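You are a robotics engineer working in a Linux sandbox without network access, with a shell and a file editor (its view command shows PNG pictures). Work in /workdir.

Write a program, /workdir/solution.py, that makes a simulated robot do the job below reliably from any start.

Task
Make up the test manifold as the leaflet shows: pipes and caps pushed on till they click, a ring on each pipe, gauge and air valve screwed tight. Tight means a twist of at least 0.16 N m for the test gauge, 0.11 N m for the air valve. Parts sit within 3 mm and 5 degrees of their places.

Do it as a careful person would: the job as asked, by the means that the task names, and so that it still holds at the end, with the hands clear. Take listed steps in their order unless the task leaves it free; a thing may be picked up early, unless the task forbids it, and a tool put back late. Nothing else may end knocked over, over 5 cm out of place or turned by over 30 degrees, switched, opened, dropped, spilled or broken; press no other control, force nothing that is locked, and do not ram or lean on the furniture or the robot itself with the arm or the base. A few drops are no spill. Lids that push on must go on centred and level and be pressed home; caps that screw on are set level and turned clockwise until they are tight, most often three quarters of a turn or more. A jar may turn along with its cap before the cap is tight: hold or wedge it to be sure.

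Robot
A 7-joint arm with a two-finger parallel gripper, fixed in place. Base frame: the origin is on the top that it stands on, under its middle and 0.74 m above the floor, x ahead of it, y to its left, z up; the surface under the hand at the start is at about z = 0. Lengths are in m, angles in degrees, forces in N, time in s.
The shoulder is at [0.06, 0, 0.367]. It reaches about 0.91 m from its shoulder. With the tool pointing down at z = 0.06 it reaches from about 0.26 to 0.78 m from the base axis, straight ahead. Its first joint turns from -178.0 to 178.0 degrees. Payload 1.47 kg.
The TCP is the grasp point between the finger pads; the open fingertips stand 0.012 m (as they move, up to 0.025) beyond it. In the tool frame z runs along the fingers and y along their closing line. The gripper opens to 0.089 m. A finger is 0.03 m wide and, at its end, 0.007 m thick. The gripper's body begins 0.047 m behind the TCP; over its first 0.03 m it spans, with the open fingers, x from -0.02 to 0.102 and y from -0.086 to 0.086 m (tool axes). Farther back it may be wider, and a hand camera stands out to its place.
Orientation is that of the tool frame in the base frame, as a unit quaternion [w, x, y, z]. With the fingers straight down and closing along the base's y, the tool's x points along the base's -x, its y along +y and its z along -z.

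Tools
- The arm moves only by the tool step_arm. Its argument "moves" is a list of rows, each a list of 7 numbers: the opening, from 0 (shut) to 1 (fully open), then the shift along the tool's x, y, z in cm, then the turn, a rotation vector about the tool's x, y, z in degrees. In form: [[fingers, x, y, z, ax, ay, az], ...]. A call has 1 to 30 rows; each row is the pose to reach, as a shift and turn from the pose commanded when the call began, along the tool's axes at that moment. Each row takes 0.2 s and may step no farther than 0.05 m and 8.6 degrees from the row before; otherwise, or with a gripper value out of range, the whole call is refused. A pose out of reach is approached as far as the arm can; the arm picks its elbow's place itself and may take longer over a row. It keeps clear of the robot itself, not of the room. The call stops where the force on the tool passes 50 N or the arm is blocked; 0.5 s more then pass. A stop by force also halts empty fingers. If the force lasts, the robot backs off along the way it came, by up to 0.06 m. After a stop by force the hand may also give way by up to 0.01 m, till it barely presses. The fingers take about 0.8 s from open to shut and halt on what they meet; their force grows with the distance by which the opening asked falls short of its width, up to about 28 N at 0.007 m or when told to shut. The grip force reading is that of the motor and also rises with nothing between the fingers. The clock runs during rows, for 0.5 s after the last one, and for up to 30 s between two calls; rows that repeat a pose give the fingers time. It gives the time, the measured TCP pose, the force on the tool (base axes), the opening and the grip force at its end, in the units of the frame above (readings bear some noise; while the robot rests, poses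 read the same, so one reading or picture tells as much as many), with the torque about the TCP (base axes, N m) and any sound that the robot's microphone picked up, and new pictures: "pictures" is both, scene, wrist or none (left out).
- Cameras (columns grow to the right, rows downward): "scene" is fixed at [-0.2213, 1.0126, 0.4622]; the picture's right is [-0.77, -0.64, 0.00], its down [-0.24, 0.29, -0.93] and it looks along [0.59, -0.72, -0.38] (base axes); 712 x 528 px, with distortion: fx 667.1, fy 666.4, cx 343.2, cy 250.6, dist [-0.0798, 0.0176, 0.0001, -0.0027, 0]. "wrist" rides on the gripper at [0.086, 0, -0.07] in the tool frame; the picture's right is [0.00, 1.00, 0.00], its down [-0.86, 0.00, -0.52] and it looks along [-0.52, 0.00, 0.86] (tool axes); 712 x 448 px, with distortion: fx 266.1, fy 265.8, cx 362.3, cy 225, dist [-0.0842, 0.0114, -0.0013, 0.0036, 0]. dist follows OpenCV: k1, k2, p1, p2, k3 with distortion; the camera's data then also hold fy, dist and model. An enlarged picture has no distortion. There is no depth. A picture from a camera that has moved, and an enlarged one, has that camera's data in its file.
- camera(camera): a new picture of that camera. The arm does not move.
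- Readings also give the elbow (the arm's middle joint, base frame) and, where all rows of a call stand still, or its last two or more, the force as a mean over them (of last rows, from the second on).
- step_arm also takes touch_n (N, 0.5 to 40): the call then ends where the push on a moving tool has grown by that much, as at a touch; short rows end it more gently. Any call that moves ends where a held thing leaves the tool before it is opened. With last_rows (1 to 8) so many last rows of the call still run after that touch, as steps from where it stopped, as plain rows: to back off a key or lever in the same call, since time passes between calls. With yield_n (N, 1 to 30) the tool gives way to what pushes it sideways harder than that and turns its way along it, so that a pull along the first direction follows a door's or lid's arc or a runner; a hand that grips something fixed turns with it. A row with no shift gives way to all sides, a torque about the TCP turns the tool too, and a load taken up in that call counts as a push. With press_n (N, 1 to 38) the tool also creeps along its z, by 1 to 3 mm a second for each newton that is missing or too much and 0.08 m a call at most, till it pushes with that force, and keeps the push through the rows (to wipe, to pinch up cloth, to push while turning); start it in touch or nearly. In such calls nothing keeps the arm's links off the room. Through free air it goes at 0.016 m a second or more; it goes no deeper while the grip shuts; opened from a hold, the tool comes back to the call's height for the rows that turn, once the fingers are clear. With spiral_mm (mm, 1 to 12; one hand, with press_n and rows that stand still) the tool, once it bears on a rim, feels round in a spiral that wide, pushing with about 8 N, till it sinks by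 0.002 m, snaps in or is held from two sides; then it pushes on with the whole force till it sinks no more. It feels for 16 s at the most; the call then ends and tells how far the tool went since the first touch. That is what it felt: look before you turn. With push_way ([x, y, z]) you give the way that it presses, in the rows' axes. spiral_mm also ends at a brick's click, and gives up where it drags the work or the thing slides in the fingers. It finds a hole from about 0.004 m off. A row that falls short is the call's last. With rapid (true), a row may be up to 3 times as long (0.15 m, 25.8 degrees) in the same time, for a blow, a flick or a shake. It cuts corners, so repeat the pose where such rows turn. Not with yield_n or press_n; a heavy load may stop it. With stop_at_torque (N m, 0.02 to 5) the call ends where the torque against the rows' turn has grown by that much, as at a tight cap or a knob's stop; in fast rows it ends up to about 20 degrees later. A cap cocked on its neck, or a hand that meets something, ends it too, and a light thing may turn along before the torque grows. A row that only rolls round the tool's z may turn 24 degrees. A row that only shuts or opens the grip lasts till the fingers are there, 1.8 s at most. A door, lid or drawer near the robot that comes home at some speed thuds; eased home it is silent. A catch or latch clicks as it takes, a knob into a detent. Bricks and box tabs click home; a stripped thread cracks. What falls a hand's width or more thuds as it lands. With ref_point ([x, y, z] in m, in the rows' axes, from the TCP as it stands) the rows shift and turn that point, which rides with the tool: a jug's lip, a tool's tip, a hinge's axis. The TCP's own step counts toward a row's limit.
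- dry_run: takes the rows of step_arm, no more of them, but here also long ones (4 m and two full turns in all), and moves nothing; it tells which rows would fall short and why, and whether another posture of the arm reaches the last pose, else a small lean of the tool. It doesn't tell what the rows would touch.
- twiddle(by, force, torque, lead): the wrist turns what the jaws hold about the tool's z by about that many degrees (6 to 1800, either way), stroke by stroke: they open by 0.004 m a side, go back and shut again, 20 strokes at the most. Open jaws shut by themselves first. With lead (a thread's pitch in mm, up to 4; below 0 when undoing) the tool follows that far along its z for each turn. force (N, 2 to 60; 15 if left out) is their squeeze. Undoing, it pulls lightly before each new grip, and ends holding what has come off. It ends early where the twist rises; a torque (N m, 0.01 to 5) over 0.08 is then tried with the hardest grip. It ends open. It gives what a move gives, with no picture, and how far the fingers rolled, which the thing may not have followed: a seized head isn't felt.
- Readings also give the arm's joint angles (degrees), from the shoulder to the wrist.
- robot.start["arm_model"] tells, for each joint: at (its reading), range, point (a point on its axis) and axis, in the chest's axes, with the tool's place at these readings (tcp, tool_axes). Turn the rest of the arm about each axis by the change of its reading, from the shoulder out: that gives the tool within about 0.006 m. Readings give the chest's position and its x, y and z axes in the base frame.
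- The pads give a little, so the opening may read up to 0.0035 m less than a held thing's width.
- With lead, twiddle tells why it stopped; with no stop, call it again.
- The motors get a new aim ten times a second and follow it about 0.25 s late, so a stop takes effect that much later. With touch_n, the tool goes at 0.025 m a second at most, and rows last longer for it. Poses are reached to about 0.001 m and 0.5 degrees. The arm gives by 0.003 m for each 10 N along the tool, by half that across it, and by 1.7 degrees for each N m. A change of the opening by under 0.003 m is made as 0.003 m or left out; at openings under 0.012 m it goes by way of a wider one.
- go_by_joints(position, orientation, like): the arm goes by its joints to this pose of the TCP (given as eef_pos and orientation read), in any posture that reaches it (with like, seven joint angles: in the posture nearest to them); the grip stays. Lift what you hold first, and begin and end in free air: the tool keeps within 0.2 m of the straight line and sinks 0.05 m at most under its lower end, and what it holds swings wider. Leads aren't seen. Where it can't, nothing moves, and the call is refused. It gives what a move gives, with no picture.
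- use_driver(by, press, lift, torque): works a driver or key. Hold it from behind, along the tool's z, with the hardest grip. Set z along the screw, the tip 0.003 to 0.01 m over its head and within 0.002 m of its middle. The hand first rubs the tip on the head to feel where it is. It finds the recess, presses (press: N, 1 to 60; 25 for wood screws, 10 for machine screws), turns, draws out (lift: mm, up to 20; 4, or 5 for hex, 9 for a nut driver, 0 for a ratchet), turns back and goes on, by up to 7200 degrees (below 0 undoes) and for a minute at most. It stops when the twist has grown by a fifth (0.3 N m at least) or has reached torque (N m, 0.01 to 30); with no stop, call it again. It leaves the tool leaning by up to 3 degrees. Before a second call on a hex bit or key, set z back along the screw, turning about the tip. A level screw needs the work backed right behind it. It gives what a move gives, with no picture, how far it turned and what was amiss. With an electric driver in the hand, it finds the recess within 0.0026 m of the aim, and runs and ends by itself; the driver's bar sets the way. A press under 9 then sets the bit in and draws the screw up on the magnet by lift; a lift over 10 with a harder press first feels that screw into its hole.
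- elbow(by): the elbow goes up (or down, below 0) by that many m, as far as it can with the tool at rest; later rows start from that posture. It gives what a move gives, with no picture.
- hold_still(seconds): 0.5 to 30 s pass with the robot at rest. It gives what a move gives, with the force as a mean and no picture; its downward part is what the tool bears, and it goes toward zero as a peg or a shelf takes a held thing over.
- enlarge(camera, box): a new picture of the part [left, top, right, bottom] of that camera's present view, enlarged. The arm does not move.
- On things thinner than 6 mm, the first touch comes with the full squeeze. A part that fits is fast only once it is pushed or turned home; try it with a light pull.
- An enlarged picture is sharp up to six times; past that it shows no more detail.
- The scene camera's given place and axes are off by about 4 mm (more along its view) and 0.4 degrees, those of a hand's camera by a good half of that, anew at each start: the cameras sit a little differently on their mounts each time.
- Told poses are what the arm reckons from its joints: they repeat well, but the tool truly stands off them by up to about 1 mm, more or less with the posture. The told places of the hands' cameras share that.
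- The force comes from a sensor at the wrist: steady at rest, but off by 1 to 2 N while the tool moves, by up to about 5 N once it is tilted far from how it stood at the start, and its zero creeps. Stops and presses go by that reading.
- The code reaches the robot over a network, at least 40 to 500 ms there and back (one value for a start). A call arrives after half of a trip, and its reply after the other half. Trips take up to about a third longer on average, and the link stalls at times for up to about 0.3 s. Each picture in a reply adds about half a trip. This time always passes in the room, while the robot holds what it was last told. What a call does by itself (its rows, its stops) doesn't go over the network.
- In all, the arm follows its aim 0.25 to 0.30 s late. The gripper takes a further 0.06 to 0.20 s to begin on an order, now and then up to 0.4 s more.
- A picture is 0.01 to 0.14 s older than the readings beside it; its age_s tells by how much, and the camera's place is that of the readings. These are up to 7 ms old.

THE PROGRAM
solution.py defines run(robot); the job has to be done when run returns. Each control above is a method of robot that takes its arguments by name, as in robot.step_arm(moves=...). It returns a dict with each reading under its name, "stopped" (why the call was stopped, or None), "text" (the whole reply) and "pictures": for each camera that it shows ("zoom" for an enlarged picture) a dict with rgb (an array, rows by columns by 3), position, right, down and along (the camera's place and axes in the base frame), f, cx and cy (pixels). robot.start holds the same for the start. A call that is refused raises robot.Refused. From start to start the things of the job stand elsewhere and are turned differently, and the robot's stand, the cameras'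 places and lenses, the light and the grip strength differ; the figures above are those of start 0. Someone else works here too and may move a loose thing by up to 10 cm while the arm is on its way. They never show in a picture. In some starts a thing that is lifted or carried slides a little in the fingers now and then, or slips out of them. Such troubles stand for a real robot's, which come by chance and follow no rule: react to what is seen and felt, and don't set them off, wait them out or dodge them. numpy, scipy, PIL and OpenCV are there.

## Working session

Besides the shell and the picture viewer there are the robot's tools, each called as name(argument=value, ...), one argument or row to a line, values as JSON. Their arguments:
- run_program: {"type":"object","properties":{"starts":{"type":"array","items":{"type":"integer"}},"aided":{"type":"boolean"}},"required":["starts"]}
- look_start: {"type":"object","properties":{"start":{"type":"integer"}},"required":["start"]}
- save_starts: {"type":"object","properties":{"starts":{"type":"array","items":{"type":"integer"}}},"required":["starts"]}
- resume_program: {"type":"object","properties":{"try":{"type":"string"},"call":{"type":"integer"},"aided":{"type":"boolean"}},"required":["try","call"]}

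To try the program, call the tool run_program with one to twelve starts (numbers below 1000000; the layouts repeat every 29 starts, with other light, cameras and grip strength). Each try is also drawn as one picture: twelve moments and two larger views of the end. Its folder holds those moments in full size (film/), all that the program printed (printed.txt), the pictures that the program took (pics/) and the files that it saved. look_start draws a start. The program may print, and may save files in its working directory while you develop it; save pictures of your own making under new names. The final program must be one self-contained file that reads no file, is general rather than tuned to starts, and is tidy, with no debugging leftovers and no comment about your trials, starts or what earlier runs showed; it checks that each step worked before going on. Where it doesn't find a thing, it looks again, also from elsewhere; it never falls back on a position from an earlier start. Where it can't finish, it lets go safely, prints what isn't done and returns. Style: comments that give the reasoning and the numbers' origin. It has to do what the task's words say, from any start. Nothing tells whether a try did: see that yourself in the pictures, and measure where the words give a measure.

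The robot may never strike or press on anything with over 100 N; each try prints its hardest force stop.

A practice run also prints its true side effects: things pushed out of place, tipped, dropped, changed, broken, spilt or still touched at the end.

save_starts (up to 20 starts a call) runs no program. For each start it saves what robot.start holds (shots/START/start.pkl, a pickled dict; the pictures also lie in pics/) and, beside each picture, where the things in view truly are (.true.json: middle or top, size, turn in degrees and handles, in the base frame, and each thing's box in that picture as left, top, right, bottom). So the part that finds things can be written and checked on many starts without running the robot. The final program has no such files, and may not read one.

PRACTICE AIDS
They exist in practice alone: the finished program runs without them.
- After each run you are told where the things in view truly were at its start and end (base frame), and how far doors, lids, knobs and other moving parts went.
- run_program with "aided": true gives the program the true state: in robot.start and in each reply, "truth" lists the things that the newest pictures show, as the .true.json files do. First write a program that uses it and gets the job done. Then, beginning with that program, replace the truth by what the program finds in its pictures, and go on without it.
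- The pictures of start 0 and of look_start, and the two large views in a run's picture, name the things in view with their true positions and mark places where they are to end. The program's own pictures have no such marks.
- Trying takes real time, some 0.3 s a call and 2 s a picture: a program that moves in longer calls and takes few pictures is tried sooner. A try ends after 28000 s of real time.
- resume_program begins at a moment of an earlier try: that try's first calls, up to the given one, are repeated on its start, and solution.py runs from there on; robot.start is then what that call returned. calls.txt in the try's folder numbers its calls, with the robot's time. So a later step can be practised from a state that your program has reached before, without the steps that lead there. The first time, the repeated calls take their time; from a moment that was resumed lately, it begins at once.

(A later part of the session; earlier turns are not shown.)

```bash
cd /workdir && cat src/40_arm.py src/80_scout.py
```

```text
# ---------------------------------------------------------------- moving

class Arm:
    """Straight moves and collision-checked joint moves.

    Rows count from the commanded pose, which the arm meets only to 0.5 mm or so.
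    That pose is kept here as `aim`, so that such errors do not add up.
    """

    def __init__(self, robot, obstacles):
        self.robot = robot
        self.obstacles = obstacles          # a function that gives the present solids
        self.kin = Kinematics(robot.start)
        self.load = None                    # balls round a held part, in the tool frame
        self.clicked = False
        self.note(robot.start)
        self.aim = self.pose
        self.opening = min(self.width, FULL_OPENING)

    def note(self, reply):
        w, x, y, z = reply["orientation"]
        self.pose = pose_of(Rotation.from_quat([x, y, z, w]).as_matrix(), reply["eef_pos"])
        self.posture = np.radians(reply["joint angles"])
        self.width = reply["grip_width"]
        self.force = np.array(reply.get("mean force", reply["contact_force"]), float)
        self.torque = np.array(reply["wrist_torque"], float)
        self.stopped = reply["stopped"] or ("out of reach" if "out of reach" in reply["text"] else "")
        self.clicked |= any(sound in str(reply.get("heard")) for sound in ("snap", "click"))

    def check_load(self):
        """Jaws that have got to the opening asked, give or take 2 mm, are empty."""
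        if self.load is not None and (self.width < self.opening + 2 * MM or "left the tool" in self.stopped):
            self.load = None
            raise Setback("the part slipped out of the fingers")

    def follow(self, poses, **options):
        """Run through the poses, a row each. Tells whether it got to the end."""
        for first in range(0, len(poses), 30):
            batch = poses[first:first + 30]
            steps = inverse(self.aim) @ np.array(batch)
            turns = Rotation.from_matrix(steps[:, :3, :3]).as_rotvec(degrees=True)
            rows = np.c_[np.full(len(batch), self.opening / FULL_OPENING), steps[:, :3, 3] * 100, turns]
            try:
                self.note(self.robot.step_arm(moves=rows.tolist(), **options))
            except self.robot.Refused as refusal:
                raise Setback(f"a move was refused: {refusal}") from None
            # A stop moves the commanded pose; that shows at the latest when the arm is free again.
            astray = np.linalg.norm((self.pose - batch[-1])[:3, 3]) > 1.5 * MM and np.linalg.norm(self.force) < 3
            self.aim = self.pose if self.stopped or "press_n" in options or astray else batch[-1]
            self.check_load()
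            if self.stopped:
                return False
        return True

    def line(self, goal, speed=0.1, settle=1, **options):
        """Go straight to the goal at `speed` m/s (a row takes 0.2 s), then rest for some rows."""
        way = goal[:3, 3] - self.aim[:3, 3]
        twist = Rotation.from_matrix(goal[:3, :3] @ self.aim[:3, :3].T).as_rotvec()
        count = int(max(np.linalg.norm(way) / (0.2 * speed), np.linalg.norm(twist) / np.radians(6))) + 1
        poses = [pose_of(Rotation.from_rotvec(twist * part).as_matrix() @ self.aim[:3, :3],
                         self.aim[:3, 3] + way * part) for part in np.arange(1, count + 1) / count]
        return self.follow(poses + [goal] * settle, **options)

    def nudge(self, by, **options):
        return self.line(shift(by) @ self.aim, **options)

    def rest(self, rows=3):
        self.follow([self.aim] * rows)

    def jaws(self, opening):
        self.load, self.opening = None, min(opening, FULL_OPENING)
        self.rest(2)

    def squeeze(self, width):
        """Grips with full force, and tells whether a thing of about this width is held (the pads
        give by up to 3.5 mm). Jaws told to shut would flick a slipping part away."""
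        self.jaws(width - 8 * MM)
        return abs(self.width - width) < 4.5 * MM

    # -- planning

    def clearance(self, postures, solids=None):
        """For each posture, the least gap of the links, the hand and its load to anything.
        The room behind the robot and overhead is never looked at, so the tool keeps out of it."""
        solids = self.obstacles() if solids is None else solids
        poses = self.kin.tool_poses(postures)
        gaps = [self.link_clearance(postures, solids), poses[:, 0, 3] + 0.2, 0.72 - poses[:, 2, 3],
                *hand_clearance(solids, poses, max(self.opening, self.width))]
        if self.load is not None:
            centres = apply(poses, self.load[:, :3])
            gaps.append((np.minimum(distance_to(solids, centres), centres[..., 2]) - self.load[:, 3]).min(1))
        return np.min(gaps, axis=0)

    def link_clearance(self, postures, solids):
        """The links' gap to the solids, the bench and the robot itself. The upper arm
        (the first four balls) starts inside the column and is too high to meet anything."""
        centres, radius = self.kin.link_centres(postures), self.kin.ball_radius
        room = (np.minimum(distance_to(solids, centres), centres[..., 2]) - radius)[:, 4:].min(1)
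        camera = apply(self.kin.tool_poses(postures), [CAMERA])
        own = (np.linalg.norm(centres - camera, axis=2) - radius)[:, :-3].min(1) - 0.025
        # With the upper arm twisted, the 0.4 m forearm cannot fold up all the way.
        fold = 0.4 * (np.radians((50, 167)) - np.abs(postures[:, 2:4])).max(1)
        return np.min([room, own, fold], axis=0)

    def posture_for(self, poses, prefer=None):
        """The best posture at the first pose from which straight moves reach the
        others, with its cost; None if there is none."""
        seeds = np.vstack([self.posture, self.kin.seeds(poses[0])])
        solids = self.obstacles()
        first, cost = None, np.zeros(len(seeds))
        for pose in poses:
            postures, good = self.kin.solve(np.broadcast_to(pose, (len(seeds), 4, 4)), seeds)
            good &= self.link_clearance(postures, solids) > 5 * MM
            first = postures if first is None else first
            spare = np.minimum(postures - self.kin.low, self.kin.high - postures).min(1)
            cost += 4 * np.maximum(0, 0.35 - spare) / len(poses)
            first, seeds, cost = first[good], postures[good], cost[good]
            if not len(seeds):
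                return None
        # Best with the elbow up, the wrist not rolled over, and little way to go.
        cost += 0.3 * np.abs(first[:, 2]) + 0.25 * np.abs(first[:, 4]) + 1.5 * (np.abs(first[:, 4]) > 2)
        cost += 0.25 * np.abs(first - self.posture).max(1)
        # The robot refuses some joint moves that end within 20 mm of its stand and column.
        gap = np.minimum(self.link_clearance(first, STAND), hand_clearance(STAND, poses[0][None], self.opening)[0])
        cost += 2.5 * ramp(gap, 25 * MM, 10 * MM)
        if prefer is not None:
            cost += prefer(first)
        return first[np.argmin(cost)], float(cost.min())

    def raised(self, posture, height):
        """The posture after a lift by this much, or as near to that as the arm gets."""
        pose = self.kin.tool_poses(posture[None])[0]
        outward = (pose[:3, 3] - self.kin.shoulder) * (1, 1, 0)
        # The arm rises best 0.35 to 0.6 m from its column, so a high lift heads there.
        aside = unit(outward) * np.clip(np.linalg.norm(outward), 0.35, 0.6) - outward
        way = height * Z + aside * ramp(height, 0.04, 0.2)
        for part in (0.25, 0.5, 0.75, 1):
            found, reached = self.kin.solve((shift(way * part) @ pose)[None], posture[None])
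            if not reached[0]:
                break
            posture = found[0]
        return posture

    def stopovers(self, ends):
        """Postures worth passing through: above the two ends, then scattered between those."""
        above = [[self.raised(end, height) for end in ends] for height in (0.06, 0.12, 0.2, 0.3)]
        yield from itertools.chain(*above)
        scatter = np.random.default_rng(0)
        for spread in np.linspace(0.1, 0.8, 400):
            a, b = above[scatter.integers(len(above))]
            yield np.clip(a + scatter.random(7) * (b - a) + scatter.normal(0, spread, 7),
                          self.kin.low + 0.1, self.kin.high - 0.1)

    def route(self, goal):
        """Postures that lead to the goal by clear, straight runs of the joints. A tree of
        such runs grows from each end, until one stopover belongs to both."""
        solids, ends = self.obstacles(), np.array([self.posture, goal])
        end_gaps, end_places = self.clearance(ends, solids), self.kin.tool_poses(ends)[:, :3, 3]

        def clear(a, b):
            """20 mm on the way, half of that near the ends, or less where an end is tighter."""
            postures = np.linspace(a, b, int(np.abs(b - a).max() / np.radians(2)) + 2)
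            away = np.linalg.norm(self.kin.tool_poses(postures)[:, None, :3, 3] - end_places, axis=2)
            wanted = (np.minimum(end_gaps - 3 * MM, 10 * MM) + 0.15 * np.maximum(0, away - 0.06)).min(1)
            return (self.clearance(postures, solids) >= np.minimum(wanted, 20 * MM)).all()

        if clear(*ends):
            return [goal]
        trees = [[[end]] for end in ends]
        for stop in filter(lambda posture: clear(posture, posture), self.stopovers(ends)):
            joined = []
            for tree in trees:
                nearest = sorted(tree[1:], key=lambda path: np.linalg.norm(path[-1] - stop))[:3]
                path = next((path for path in tree[:1] + sorted(nearest, key=len) if clear(path[-1], stop)), None)
                if path:
                    tree.append(path + [stop])
                    joined.append(path)
            if len(joined) == 2:
                return joined[0][1:] + [stop] + joined[1][::-1]
        raise Setback("there is no clear way for the arm")

    def run_joints(self, goal, splits=3):
        """One straight run of the joints. The robot takes a way of its own where the tool
        would sag or stray, so such a run, like a refused one, is made in halves."""
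        start = self.posture
        if np.abs(goal - start).max() < 0.005:
            return
        poses = self.kin.tool_poses(np.linspace(start, goal, 12))
        places = poses[:, :3, 3]
        sag = min(places[0, 2], places[-1, 2]) - places[:, 2].min()
        stray = np.linalg.norm(places - np.linspace(places[0], places[-1], 12), axis=1).max()
        if (sag < 0.03 and stray < 0.12) or not splits:
            x, y, z, w = Rotation.from_matrix(poses[-1, :3, :3]).as_quat().tolist()
            try:
                self.note(self.robot.go_by_joints(position=places[-1].tolist(), orientation=[w, x, y, z],
                                                  like=np.degrees(goal).tolist()))
            except self.robot.Refused as refusal:
                if not splits:
                    raise Setback(f"a joint move was refused: {refusal}") from None
            else:
                self.aim = self.pose if self.stopped else poses[-1]
                self.check_load()
                if self.stopped:
                    raise Setback(f"a joint move ended early: {self.stopped}")
                return
        self.run_joints((start + goal) / 2, splits - 1)
        self.run_joints(goal, splits - 1)

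    def travel(self, pose, posture=None):
        """Go to a pose in free air, round whatever is in the way."""
        if posture is None:
            found = self.posture_for([pose])
            if found is None:
                raise Setback("a pose is out of reach")
            posture = found[0]
        for stop in self.route(posture):
            self.run_joints(stop)
        self.line(pose)


# ---------------------------------------------------------------- looking round

class Scout:
    """Takes the hand camera to places, and keeps what is known of the bench up to date."""

    def __init__(self, robot):
        self.bench = Bench()
        self.arm = Arm(robot, self.obstacles)
        self.eye = Eye(robot, self.arm)
        self.explored = False
        self.sweeps = 0

    def obstacles(self):
        """What has not been looked at counts as taken: the bench up to the leaflet's height,
        its back until the leaflet is found, and the room beyond its ends, where other work stands."""
        solids = self.bench.solids()
        if not self.explored:
            solids.append(block((-1500, 1500), (-1500, 1500), (0, 275)))
        for board in self.bench.all(MANIFOLD):
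            solids += placed(board.pose, [block(xs, (-1500, 1500), (0, 400)) for xs in ((-1500, -700), (700, 1500))])
            if not self.bench.all(LEAFLET):
                solids += placed(board.pose, [block((-700, 700), (170, 1500), (0, 275))])
        return solids

    def look(self, point, radius, distance, slant=10, azimuth=None, unhidden=False):
        """A picture of the surroundings of a point, from as near to the given direction as
        the arm can get. With `unhidden`, nothing but what stands at the point may be in the way."""
        inward = heading(self.arm.kin.shoulder - point)      # the wrist is at ease facing the column
        wanted = leaning(inward if azimuth is None else azimuth, slant)[:, 2]
        others = [solid for solid in self.bench.solids() if flat_distance(solid.pose[:3, 3], point) > 0.03]
        ways = itertools.product(inward + np.arange(-180, 180, 30), (-35, -20, -5, 10, 25, 35, 45, 55))
        for way in sorted(ways, key=lambda w: angle_between(wanted, leaning(*w)[:, 2]) + abs(w[0] - inward) / 12):
            pose = self.eye.stance(point, *way, distance)
            if unhidden and crossings(others, point + circle(12 * MM, 0, 8), (pose @ self.eye.mount)[:3, 3]).any():
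                continue
            found = self.arm.posture_for([pose])
            if found and self.arm.clearance(found[0][None])[0] > 0.025:
                self.arm.travel(pose, found[0])
                return self.eye.shoot(point + circle(radius, 0, 12))
        if unhidden:
            return self.look(point, radius, distance, slant, azimuth)
        raise Setback("a place cannot be looked at")

    def sees_board(self, point, radius, distance):
        """Tells whether a look at this place has found the board, or measured it anew."""
        before = self.bench.all(MANIFOLD)
        with contextlib.suppress(Setback):
            self.bench.update([self.look(point, radius, distance)], [[MANIFOLD]])
        return any(all(board is not old for old in before) for board in self.bench.all(MANIFOLD))

    def find_board(self):
        """A look at where the board was. Then wide looks from high up, the nearest first."""
        foot = self.arm.kin.shoulder * (1, 1, 0)
        here = heading(self.arm.pose[:3, 3] - foot)
        looks = [(board.pose[:3, 3], 0.25, 0.45) for board in self.bench.all(MANIFOLD)]
        looks += [(foot + 0.5 * bearing(azimuth), radius, 0.56) for radius in (0.5, 0.3)
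                  for azimuth in sorted(range(-60, 61, 30), key=lambda azimuth: abs(azimuth - here))]
        if not any(self.sees_board(*look) for look in looks):
            raise Setback("the manifold is not in sight")

    def circle_round(self, point, radius, distance, slant):
        """Pictures of a place from the board's four sides, as far as the arm gets there."""
        pictures, along = [], heading(self.bench.board[:3, 0])
        for side in range(0, 360, 90):
            with contextlib.suppress(Setback):
                pictures.append(self.look(point, radius, distance, slant, along + side))
        return pictures

    def survey(self):
        """Pictures of all the bench within reach. Later sweeps are closer and from other sides."""
        sweep, self.sweeps = self.sweeps, self.sweeps + 1
        xs, ys, radius = (((-0.33, 0, 0.33), (-0.16, 0.16), 0.24) if not sweep else
                          (np.linspace(-0.44, 0.44, 5), (-0.24, 0, 0.24), 0.18))
        points = np.vstack([grid(xs[::(-1) ** row], [y], [0]) for row, y in enumerate(ys)])
        pictures = []
        for point in apply(self.bench.board, points):
            azimuth = heading(self.arm.kin.shoulder - point) + 120 * sweep
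            with contextlib.suppress(Setback):
                pictures.append(self.look(point, radius, 2 * radius, 25 if sweep else 5, azimuth))
        if not pictures:
            raise Setback("the bench cannot be looked at")
        return pictures

    def explore(self):
        """Finds everything, and calibrates the camera's mount on the manifold seen from all sides."""
        self.arm.nudge(max(0, 0.36 - self.arm.pose[2, 3]) * Z)
        self.find_board()
        pictures = self.survey()
        bare = apply(self.bench.board, grid(np.linspace(-0.4, 0.4, 21), np.linspace(-0.2, 0.16, 10), [MM]))
        self.eye.wood = np.median(np.vstack([
            sample(picture.tones, picture.project(bare)[None])[0][picture.shows(bare, self.bench.solids())]
            for picture in pictures]), axis=0)
        self.calibrate(pictures)
        self.bench.update(pictures, TIERS[1:3])
        self.explored = True
        self.calibrate(pictures + self.circle_round(apply(self.bench.board, 0.08 * Z), 0.12, 0.27, 35))
        self.bench.loose = self.bench.all(MANIFOLD)
        self.bench.update(pictures, TIERS[1:])

    def calibrate(self, pictures):
        _, better = settle(self.bench.manifold, pictures, STAND)
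        self.bench.replace(self.bench.manifold, refine(better, pictures, STAND, reach=4 * MM, calibrate=True))

    def look_round(self, point, shape):
        """Looks for a part round a place, as far as someone may have moved it or it may have rolled."""
        self.bench.update(self.circle_round(point * (1, 1, 0), 0.13, 0.31, 22), TIERS[2:], shape)

    def study(self, part, from_above):
        """Settles what a look from above leaves open, with looks from the sides if need be: how
        a cap lies, and how far a gauge that neither lies flat nor stands upright has rolled."""
        shape, pose = part
        pictures, solids, heart = [from_above], self.bench.solids(part), apply(pose, shape.heart)
        if shape is CAP:
            if grade(part, pictures, solids) < 0.7:         # a wrong way of lying gets up to 0.6
                _, part = measure(part, pictures + self.circle_round(heart, 0.07, 0.24, 35), solids)
            return right_way_round(part, from_above, solids)
        if shape is GAUGE and np.abs(pose[2, 1:3]).max() < 0.99:
            pictures += self.circle_round(heart, 0.07, 0.24, 45)
            starts = [moved(part, turn(pose[:3, 1], angle, heart)) for angle in range(0, 360, 10)]
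            _, part = best_graded([refine(start, pictures, solids, ANY_WAY) for start in starts], pictures, solids)
        return part

    def revisit(self, shape):
        """The known loose parts of this shape, one after the other, each freshly measured."""
        tried = []
        while fresh := [part for part in self.bench.all(shape)
                        if all(flat_distance(centre_of(part), place) > 25 * MM for place in tried)]:
            place = centre_of(fresh[0])
            tried.append(place)
            try:
                picture = self.look(place, 0.08, 0.25, 20, unhidden=True)
            except Setback:
                continue
            self.bench.update([picture], SMALL_THINGS)
            there = [part for part in self.bench.all(shape) if flat_distance(centre_of(part), place) <= 25 * MM]
            for part in there:
                self.bench.replace(part, exact := self.study(part, picture))
                yield exact
            if not there and self.bench.lacks(shape):
                self.look_round(place, shape)

    def locate(self, shape):
        """Loose parts of this shape: the known ones, then those that a search of the whole bench adds."""
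        yield from self.revisit(shape)
        if self.bench.lacks(shape) and self.sweeps < 5:
            self.bench.update(self.survey(), TIERS[1:], shape)
            yield from self.revisit(shape)

    def close_up(self, thing):
        """The sharpest picture of a thing from where the hand is."""
        margin = thing.shape.radius + 8 * MM
        return self.eye.shoot(centre_of(thing) + margin * np.vstack([np.eye(3), -np.eye(3)]))

    def confirm(self, thing):
        """A last look at a thing, from right above it, before the fingers go down."""
        pictures, solids = [self.close_up(thing)], self.bench.solids(thing)
        _, rough = settle(thing, pictures, solids)
        # A fit can lodge on the wrong side of a thin wall, so it is also tried from all round.
        mark, better = best_graded([refine(moved(rough, shift(by)), pictures, solids, reach=MM)
                                    for by in flat_shifts(1.5 * MM, 3)], pictures, solids)
        if mark < STILL_THERE:
            raise Setback(f"the {thing.shape.name} is not where it was")
        return better

    def check_board(self, *in_front):
        """The board lies loose, so it is measured again after each push on it."""
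        board = self.bench.manifold
        pictures = [self.eye.shoot(apply(board.pose, MANIFOLD.spots[:100]))]
        mark, better = settle(board, pictures, self.bench.solids(board) + solids_of(in_front))
        if mark > LIKELY:
            self.bench.replace(board, better)

    def sight_in(self, step, held):
        """Measures a held part and the mouth under it in one picture, so that the camera's
        errors cancel. Gives the part's pose and the mouth's middle."""
        part = Thing(step.shape, self.arm.pose @ held)
        seat = self.bench.board @ at(*step.place)
        host = (Thing(PORT, seat) if step.mouth == PORT_TOP else Thing(BARB, seat) if step.mouth == BARB_TOP
                else Thing(RED_PIPE, seat @ at(z=SHOULDER)))
        mouth, rim = apply(seat, step.mouth * MM * Z), circle(10 * MM, 0, 12)
        picture = self.eye.shoot(np.vstack([mouth + 2 * rim - 20 * MM * Z, apply(part.pose, 2 * rim + 25 * MM * Z)]))
        # A picture tells nothing along its view. Heights are twice as sure as places
        # (four times in variance), so a shift across the view is shared out like that.
        axes = axes_from(self.arm.pose[:3, 1], (mouth - picture.pose[:3, 3]) * (1, 1, 4))
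        part = in_fingers(part, picture, axes)
        if outline_match(part, [picture], []) < 0.5:
            raise Setback(f"the {step.shape.name} has shifted in the fingers")
        solids = solids_of([part])
        if picture.shows(mouth + rim, solids).mean() < 0.7:
            return part.pose, mouth
        seen = refine(host, [picture], solids, play(0, (3, 3, 0)), axes=axes)
        if outline_match(seen, [picture], solids) < 0.4:
            raise Setback("the manifold is not where it was")
        return part.pose, apply(seen.pose @ inverse(host.pose), mouth)

    def inspect(self, step):
        """Looks at a step's place from one side, and from others if it seems empty. Gives
        the part that stands there, in the board's frame, or None."""
        home = Thing(step.shape, at(*step.place, step.home))
        heights = grid([0], [0], np.arange(step.mouth - step.home)) * MM
        middle = apply(self.bench.board, centre_of(home) + heights.mean(0))
        for side in (0, 100, -100):
            azimuth = heading(self.arm.kin.shoulder - middle) + side
            pictures = [self.look(middle, 0.07, 0.22, 45, azimuth, unhidden=True)]
            self.check_board()
            solids = self.bench.solids(step)
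            seated = spun(moved(home, self.bench.board), range(0, max(step.shape.fold, 1), 12))
            raised = [search([thing], pictures, solids, heights)[0] for thing in seated]
            mark, part = best_graded([refine(thing, pictures, solids, play((0, 0, 10), (0.1, 0.1, 5)))
                                      for thing in seated + raised], pictures, solids)
            if mark > LIKELY:
                self.bench.fitted[step] = moved(part, inverse(self.bench.board))
                return self.bench.fitted[step]
        self.bench.fitted.pop(step, None)
        return None
```

```bash
cd /workdir && cat src/70_plan.py src/60_bench.py
```

```text
# ---------------------------------------------------------------- choosing grips

# One step of the leaflet. Heights are those of the part's foot in mm: where it meets its
# counterpart, where the fingers leave it, and where it ends.
Step = namedtuple("Step", "shape place mouth release home")

# A thread catches 8 mm inside its port. The pipe keeps the hand from taking a ring lower than 102.
STEPS = ([Step(GAUGE, GAUGE_PORT, PORT_TOP, 62, 58), Step(VALVE, VALVE_PORT, PORT_TOP, 62, 58)]
         + [Step(RED_PIPE if colour == RED else BLUE_PIPE, place, BARB_TOP, SHOULDER, SHOULDER)
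            for place, colour in BARBS]
         + [Step(RING, place, SHOULDER + 85, 102, SHOULDER) for place, _ in BARBS]
         + [Step(CAP, place, SHOULDER + 85, 145, 145) for place, _ in BARBS])

# The gauge is tight 7 degrees short of three whole turns, and its dial is to face the front.
GAUGE_START = -7
FIRST_TURN = 10           # a thread that is only set in comes out at 3 N; turned this far, it holds 10
AWKWARD = 5.5             # a plan's cost; turning a lying valve upright takes 4 at the best
STAND_OFF = 25 * MM       # the gap at which a held part and its place are measured

# In the part's frame: the closing line, the width (mm), and points for the pads to cover.
# A hold that is not firm serves only to move the part to free bench.
Hold = namedtuple("Hold", "across width zone firm", defaults=[True])
# The tool's pose in the part's frame, and the part's width between the pads.
Grip = namedtuple("Grip", "tool width firm", defaults=[True])
# A tool pose at which a part is taken or left, and the straight way up from there.
Reach = namedtuple("Reach", "cost tool grip way", defaults=[Z])
SHUT = Grip(None, 0)


def stretch(a, b):
    return np.linspace(a, b, 7) * MM


def round_holds(width, low, high):
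    return [Hold(bearing(angle), width, stretch(low * Z, high * Z)) for angle in range(0, 180, 15)]


def end_hold(length):
    return Hold(Z, length, circle(3 * MM, length / 2 * MM, 8), False)


HOLDS = {
    GAUGE: [Hold(Y, 24, apply(at(z=56, axis=Y), circle(10 * MM, 0, 8)))]
    + [Hold(turn(Y, angle)[:3, 0], 52, stretch((0, -10, 52), (0, 10, 52))) for angle in range(-45, 46, 15)],
    VALVE: [Hold(bearing(angle), 18 if angle % 60 else 20.7, stretch(14 * Z, 25 * Z)) for angle in range(0, 180, 30)]
    + [Hold(turn(bearing(angle + 90), askew)[:3, :3] @ bearing(angle), 23, stretch(14 * Z, 25 * Z), False)
       for angle in (0, 60, 120) for askew in (-20, 20)]
    + [end_hold(49)],
    **dict.fromkeys(PIPES, round_holds(16, 55, 83) + [end_hold(85)]),
    RING: round_holds(20.4, 0, 8.4) + [end_hold(8.4)],
    CAP: round_holds(24.5, 8, 23) + [end_hold(27)]}


def opening_for(width):
    """6 mm a side is three times what the hand may be off."""
    return min(width + 12 * MM, FULL_OPENING)


def grips(thing):
    """The ways to take a thing, with their costs. Each covers as much of a hold as it can
    with the tips 2 mm above what the thing rests on, and leaves a thread bare."""
    shape, pose = thing
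    floor = underside(thing) + 2 * MM
    offsets = grid(range(-14, 15), [0], range(0, 25)) * MM
    edgewise = np.isclose(offsets[:, 0], np.c_[[-14, -10, 10, 14]] * MM)
    thread = circle(5 * MM, 11 * MM, 8)
    for hold, side, pitch in itertools.product(HOLDS[shape], (1, -1), range(-60, 61, 15)):
        across, width = pose[:3, :3] @ hold.across * side, hold.width * MM
        if abs(across[2]) > 0.55:
            continue
        axes = axes_from(across, across * across[2] - Z) @ turn(Y, pitch)[:3, :3]
        tips = apply(pose, hold.zone.mean(0)) + offsets @ axes.T

        def depth(points):
            x, _, z = np.moveaxis((apply(pose, points) - tips[:, None]) @ axes, 2, 0)
            return np.minimum(PAD_HALF_WIDTH - np.abs(x), -z)

        cover = ramp(depth(hold.zone), 0, 5 * MM).mean(1) - 2 * np.linalg.norm(offsets, axis=1)
        cover[tips[:, 2] - np.abs(axes[2, :2]) @ (PAD_HALF_WIDTH, opening_for(width) / 2 + 7 * MM) < floor] = 0
        usual = np.argmax(cover * (shape not in THREADED or depth(thread).max(1) <= 0))
        # In a tight spot the pads may cover the thread, or hold with one of their edges.
        for best in {usual, np.argmax(cover), *np.argmax(cover * edgewise, axis=1)}:
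            tool = inverse(pose) @ pose_of(axes, tips[best] - axes[:, 2] * fingertip(width))
            if cover[best] > 0.25:
                cost = 2 * (1 - cover[best]) + (pitch / 55) ** 2 + 3 * abs(across[2])
                yield cost + (2 * (best != usual) if hold.firm else 4), Grip(tool, width, hold.firm)


def serves_to_fit(grip):
    """A hand that lies flatter than this would meet the board."""
    return grip.firm and angle_between(grip.tool[:3, 2], -Z) < 77


def lifted(pose, height, way=Z):
    return shift(height * way) @ pose


def way_out(tool):
    """Upward, but along the pads: the lower one of a slanted pair would hook the part."""
    return unit(Z - tool[2, 1] * tool[:3, 1])


def on_bench(shape, pose):
    return Thing(shape, lifted(pose, -underside(Thing(shape, pose))))


@lru_cache(maxsize=None)
def steady_poses(shape):
    """The poses over the origin in which a part may be left. On its thread it would topple,
    and upside down it is of no use."""
    rests = [rest for rest in (*shape.rests, *shape.falls)
             if rest[2, 2] > -0.5 and not (shape in THREADED and rest is UPRIGHT)]
    return [on_bench(shape, turn(Z, yaw) @ rest @ turn(Z, roll) @ shift(-shape.middle)).pose
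            for rest in rests for roll in range(0, 360, shape.fold or 15) for yaw in range(0, 360, 30)]


def travel_of(step):
    return (step.mouth - step.release) * MM


def rise_of(shape):
    """A lift that takes a part, or the fingertips, well over a neighbour of its kind."""
    return 0.11 if shape in PIPES else 0.07


class Planner:
    """Finds poses that the hand can come down on in a straight line."""

    def __init__(self, arm, bench):
        self.arm, self.bench = arm, bench
        self.failed = []        # tool poses at which a pickup or a fitting did not work

    def workable(self, reaches, solids, rise):
        """The reaches with room for the hand and a posture for the arm, the cheapest first.
        Each test adds to the cost, and is made only when a reach's turn has come."""

        def room(reach):
            way_down = np.array([lifted(reach.tool, rise * part, reach.way) for part in (0, 0.25, 0.5, 1)])
            gap, height = np.min([np.min(hand_clearance(solids, poses, opening), axis=1) for poses, opening in (
                (way_down, opening_for(reach.grip.width)), (way_down[:1], reach.grip.width))], axis=0)
            failures = sum(np.abs((reach.tool - tool) * (1, 1, 1, 40)).max() < 0.4 for tool in self.failed)
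            return 2 * ramp(gap, 12 * MM, MM) ** 2 + failures if min(gap, height) > MM else np.inf

        def ease(reach):
            found = self.arm.posture_for([lifted(reach.tool, height, reach.way) for height in (rise, -5 * MM)])
            return max(0, found[1] - 1) if found else np.inf        # an easy posture costs under 1

        queue = sorted((reach.cost, index, (room, ease)) for index, reach in enumerate(reaches))
        while queue and queue[0][0] < np.inf:
            cost, index, tests = heapq.heappop(queue)
            if tests:
                heapq.heappush(queue, (cost + tests[0](reaches[index]), index, tests[1:]))
            else:
                yield reaches[index]._replace(cost=cost)

    def pickups(self, part, to_fit=False):
        things = [part]
        if part.shape in (*PIPES, RING):       # alike at both ends
            things += spun(part, [180], part.pose[:3, 1])
            things = [thing for thing in things if thing.pose[2, 2] > -0.5]
        reaches = [Reach(cost, thing.pose @ grip.tool, grip, way_out(thing.pose @ grip.tool))
                   for thing in things for cost, grip in grips(thing) if serves_to_fit(grip) or not to_fit]
        if part.shape not in PIPES:
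            # Along leaning fingers, a part comes out from under the edge of the robot's stand.
            reaches += [Reach(cost + 1, tool, grip, -tool[:3, 2]) for cost, tool, grip, _ in reaches if tool[2, 2] > -0.9]
        return self.workable(reaches, self.bench.solids(part), rise_of(part.shape))

    def fitting(self, step, grip, any_way=False):
        """The best reach at which to fit a part so held; None if there is none."""
        if not serves_to_fit(grip):
            return None
        seat = self.bench.board @ at(*step.place, step.release)
        yaws = [GAUGE_START] if step.shape is GAUGE and not any_way else range(0, 360, 15)
        # The fingers close round a ring's or cap's own pipe, so that one is no obstacle.
        solids = [solid for solid in self.bench.solids()
                  if flat_distance(solid.pose[:3, 3], seat[:3, 3]) > 5 * MM or solid.pose[2, 3] < BARB_TOP * MM]
        if step.shape in THREADED:
            solids += placed(turn(Z, FIRST_TURN, seat[:3, 3]), solids)
        # The camera should see the mouth past the part, and a gauge's stem past its dial.
        lens = apply(grip.tool, LENS)
        hidden = crossings(step.shape.solids, circle(8 * MM, -STAND_OFF, 8), lens).any(0).mean()
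        if step.shape is GAUGE:
            hidden += 4 * crossings(GAUGE.solids[2:], circle(6 * MM, 6 * MM, 8), lens).any(0).mean()
        cost = (angle_between(grip.tool[:3, 2], -Z) / 55) ** 2 + 3 * abs(grip.tool[2, 1]) + hidden
        reaches = [Reach(cost, seat @ turn(Z, yaw) @ grip.tool, grip) for yaw in yaws]
        return next(self.workable(reaches, solids, travel_of(step) + STAND_OFF), None)

    def direct(self, part, step, any_way=False):
        """The best pickup that also lets the part be fitted, with the cost of both; or None."""
        best, first = None, np.inf
        for pickup in self.pickups(part, to_fit=True):
            if best and pickup.cost > min(best.cost - 0.2, first + 1):
                break
            fitting = self.fitting(step, pickup.grip, any_way)
            if fitting and not (best and best.cost < pickup.cost + fitting.cost):
                best, first = pickup._replace(cost=pickup.cost + fitting.cost), min(first, pickup.cost)
        return best

    def lay_downs(self, shape, grip, but=None):
        """The reaches at which to lay a part so held on free bench."""
        solids = self.bench.solids(but)
        spots = apply(self.bench.board, grid(np.arange(-0.4, 0.41, 0.02), np.arange(-0.22, 0.15, 0.02), [0]))
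        room = distance_to(solids, spots + np.array([[10], [70]])[..., None] * MM * Z, 0.09).min(0)
        # The hand can lean every way at about 0.45 m from the arm's column.
        costs = 20 * (0.09 - room) + 4 * np.abs(np.linalg.norm((spots - self.arm.kin.shoulder)[:, :2], axis=1) - 0.45)
        # Where the pads stand out below the part, it is let go 8 mm up. On its side it may roll.
        ways = [(height / 2 + (pose[2, 2] < 0.5), lifted(tool, height * MM))
                for pose in steady_poses(shape) for height in (0, 8)
                if abs((tool := pose @ grip.tool)[2, 1]) < 0.13 and tool[2, 2] < -0.45]
        reaches = []
        for _ in range(3):
            best = costs.argmin()
            if room[best] > shape.radius:
                reaches += [Reach(costs[best] + cost, shift(spots[best]) @ tool, grip) for cost, tool in ways]
            costs[np.linalg.norm(spots - spots[best], axis=1) < 0.12] = np.inf
        return self.workable(reaches, solids, rise_of(shape))

    def removals(self, part):
        """Pickups, each with ways to lay the part down again on free bench."""
        return ((pickup, lay_down) for pickup in self.pickups(part)
                for lay_down in itertools.islice(self.lay_downs(part.shape, pickup.grip, part), 24))

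    def plan(self, part, step):
        """A pickup and, where no grip serves well for the fitting too, a way to lay the part
        down so that one does. A gauge that faces another way is the last resort."""
        direct = self.direct(part, step)
        best, cost = (direct, None), direct.cost if direct else np.inf
        for pickup, lay_down in itertools.islice(self.removals(part), 100 if cost > AWKWARD else 0):
            self.bench.replace(part, laid := on_bench(part.shape, lay_down.tool @ inverse(pickup.grip.tool)))
            then = self.direct(laid, step)
            self.bench.replace(laid, part)
            if then and then.cost + 1 < cost:
                best, cost = (pickup, lay_down), then.cost + 1
            if cost < AWKWARD:
                break
        return best if best[0] else (self.direct(part, step, any_way=True), None)


# ---------------------------------------------------------------- what is where

# Large things are found first, since they hide small ones and have pieces that look like them.
SMALL_THINGS = [[PIPE_SET], [GAUGE, TAPE, SPOOL, RED_PIPE, BLUE_PIPE], [CAP, VALVE], [RING]]
TIERS = [[MANIFOLD], [LEAFLET], *SMALL_THINGS, [GAUGE_BLOCK]]
LIKELY = 0.36       # six tenths of both colour and outline
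STILL_THERE = 0.27  # a known thing need only be told from bare bench, which gets under 0.1
SURE = 0.55         # a grade that knots and shadows do not get


class Bench:
    """What is known of the things on the bench."""

    def __init__(self):
        self.loose = []         # things in the base frame, the manifold among them
        self.fitted = {}        # for each step, its part in the board's frame

    def all(self, *shapes):
        return [thing for thing in self.loose if thing.shape in shapes]

    @property
    def manifold(self):
        return self.all(MANIFOLD)[0]

    @property
    def board(self):
        return self.manifold.pose

    def things(self, but=None):
        fitted = [moved(part, board.pose) for board in self.all(MANIFOLD)
                  for step, part in self.fitted.items() if step is not but]
        return [thing for thing in self.loose if thing is not but] + fitted

    def solids(self, but=None):
        props = [solid for leaflet in self.all(LEAFLET) if leaflet is not but for solid in placed(leaflet.pose, PROPS)]
        return STAND + props + solids_of(self.things(but))

    def replace(self, old, new):
        self.loose = [thing for thing in self.loose if thing is not old] + ([new] if new else [])

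    def in_reach(self, points):
        """The kit is laid out round the board; farther off come the floor and the next bench."""
        if not self.all(MANIFOLD):
            return np.ones(len(points), bool)
        return (np.abs(apply(inverse(self.board), points)[:, :2]) < (0.6, 0.42)).all(1)

    def coloured(self, *colours):
        """The solids of all known pieces in these colours, and the robot's stand."""
        return STAND + [solid for shape, pose in self.things() for piece in shape.pieces
                        if piece.colour in colours for solid in placed(pose, [piece.solid])]

    def candidates(self, shape, pictures, fallen):
        """Resting things that would account for patches of the shape's colour, with their grades."""
        solids, found, sure = self.solids(), [], []
        for picture in pictures:
            pixels = picture.patches(shape, self.coloured(*range(PLAIN)))
            pixels = pixels[self.in_reach(picture.on_level(pixels, 0))]
            for pixel, below in zip(pixels, picture.on_level(pixels, 0)):
                if crossings(solids_of(sure), below[None], picture.pose[:3, 3], 2 * MM).any():
                    continue
                for thing in (block_guesses(picture, pixel, pixels) if shape is GAUGE_BLOCK
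                              else guesses(shape, picture, pixel, solids, fallen)):
                    # From above, the leaflet looks much the same both ways round; it faces the work.
                    if shape is LEAFLET and (centre_of(thing) - self.board[:3, 3]) @ thing.pose[:3, 1] < 0:
                        thing, = spun(thing, [180])
                    if views := views_of(thing, pictures, solids):
                        found.append(settle(thing, views, solids))
                sure = [thing for mark, thing in found if mark > SURE]
                if sure and shape not in KIT:
                    return found
        if fallen and not sure:
            found += self.propped(shape, pictures)
        return found

    def propped(self, shape, pictures):
        """The like for a part that leans on something or lies on top of it. It is tried
        wherever along a patch's ray most pictures show its colour."""
        solids, alike = self.solids(), self.coloured(shape.colour)
        patches = [(picture, picture.patches(shape, alike)) for picture in pictures]
        places = np.vstack([picture.on_level(pixels, z * MM) for picture, pixels in patches for z in range(4, 130, 4)])
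        places = places[self.in_reach(places) & (distance_to(solids, places) > MM)]
        star = 0.35 * shape.width * np.vstack([np.eye(3), -np.eye(3)])
        votes = sum(picture.colour_at(places[:, None] + star, shape.colour).mean(1) * picture.shows(places, solids)
                    * picture.shows(picture.on_level(picture.project(places), 0), alike) for picture in pictures)
        for _ in range(4):
            if votes.max(initial=0) < 1.1:
                return
            place = places[votes.argmax()]
            votes[np.linalg.norm(places - place, axis=1) < shape.radius] = 0
            views = [picture for picture in pictures if picture.shows(place[None], solids)[0]][:4]
            thing = tumble(shape, place, views, solids)
            # So free a pose always fits a little better than a resting one.
            mark = 0.9 * grade(thing, views, solids)
            yield mark, thing
            if mark > SURE:
                return

    def admit(self, candidates):
        """Takes in the believable candidates, the best first, where there is room for them."""
        for mark, thing in sorted(candidates, key=lambda pair: -pair[0]):
            overlap = distance_to(self.solids(), apply(thing.pose, thing.shape.spots[:200])) < -MM / 2
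            twin = any(np.linalg.norm(centre_of(other) - centre_of(thing)) < 12 * MM
                       for other in self.all(thing.shape))
            if mark > LIKELY and overlap.mean() < 0.1 and not twin and self.lacks(thing.shape):
                self.loose += ([Thing(pipe, thing.pose @ at(*place)) for place, pipe in PEGS]
                               if thing.shape is PIPE_SET else [thing])

    def lacks(self, shape):
        if shape is PIPE_SET:
            return not any(thing.shape in PIPES for thing in self.things())
        return sum(thing.shape is shape for thing in self.things()) < KIT.get(shape, 1)

    def update(self, pictures, tiers=TIERS, fallen=None):
        """Corrects the things that the pictures should show, forgets parts that are gone, and
        adds missing things. Parts of the `fallen` shape may lie any way."""
        for shapes in tiers if pictures else []:
            known = self.all(*shapes)
            for thing in known:
                solids = self.solids(thing)
                views = views_of(thing, pictures, solids)
                if views:
                    mark, better = measure(thing, views, solids)
                    self.replace(thing, better if mark > STILL_THERE else None)
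            self.admit([pair for shape in shapes if self.lacks(shape)
                        for pair in self.candidates(shape, pictures, shape is fallen)])
            # Other things count as standing where they stood until they are seen elsewhere.
            self.loose += [thing for thing in known if thing.shape not in KIT and self.lacks(thing.shape)]
        self.place_peg_block()

    def place_peg_block(self):
        """The peg block is of the bench's wood too; it lies under the pipes, which stand on
        the corners of a 50 x 60 mm rectangle."""
        feet = [pipe.pose[:3, 3] * (1, 1, 0) for pipe in self.all(*PIPES)]
        for a, b, c in itertools.permutations(feet, 3):
            if np.allclose([flat_distance(*pair) / MM for pair in ((a, b), (b, c), (a, c))], (50, 60, 78), atol=4):
                self.loose = [thing for thing in self.loose if thing.shape is not PEG_BLOCK]
                self.loose.append(Thing(PEG_BLOCK, shift((a + c) / 2) @ turn(Z, heading(b - a))))
```

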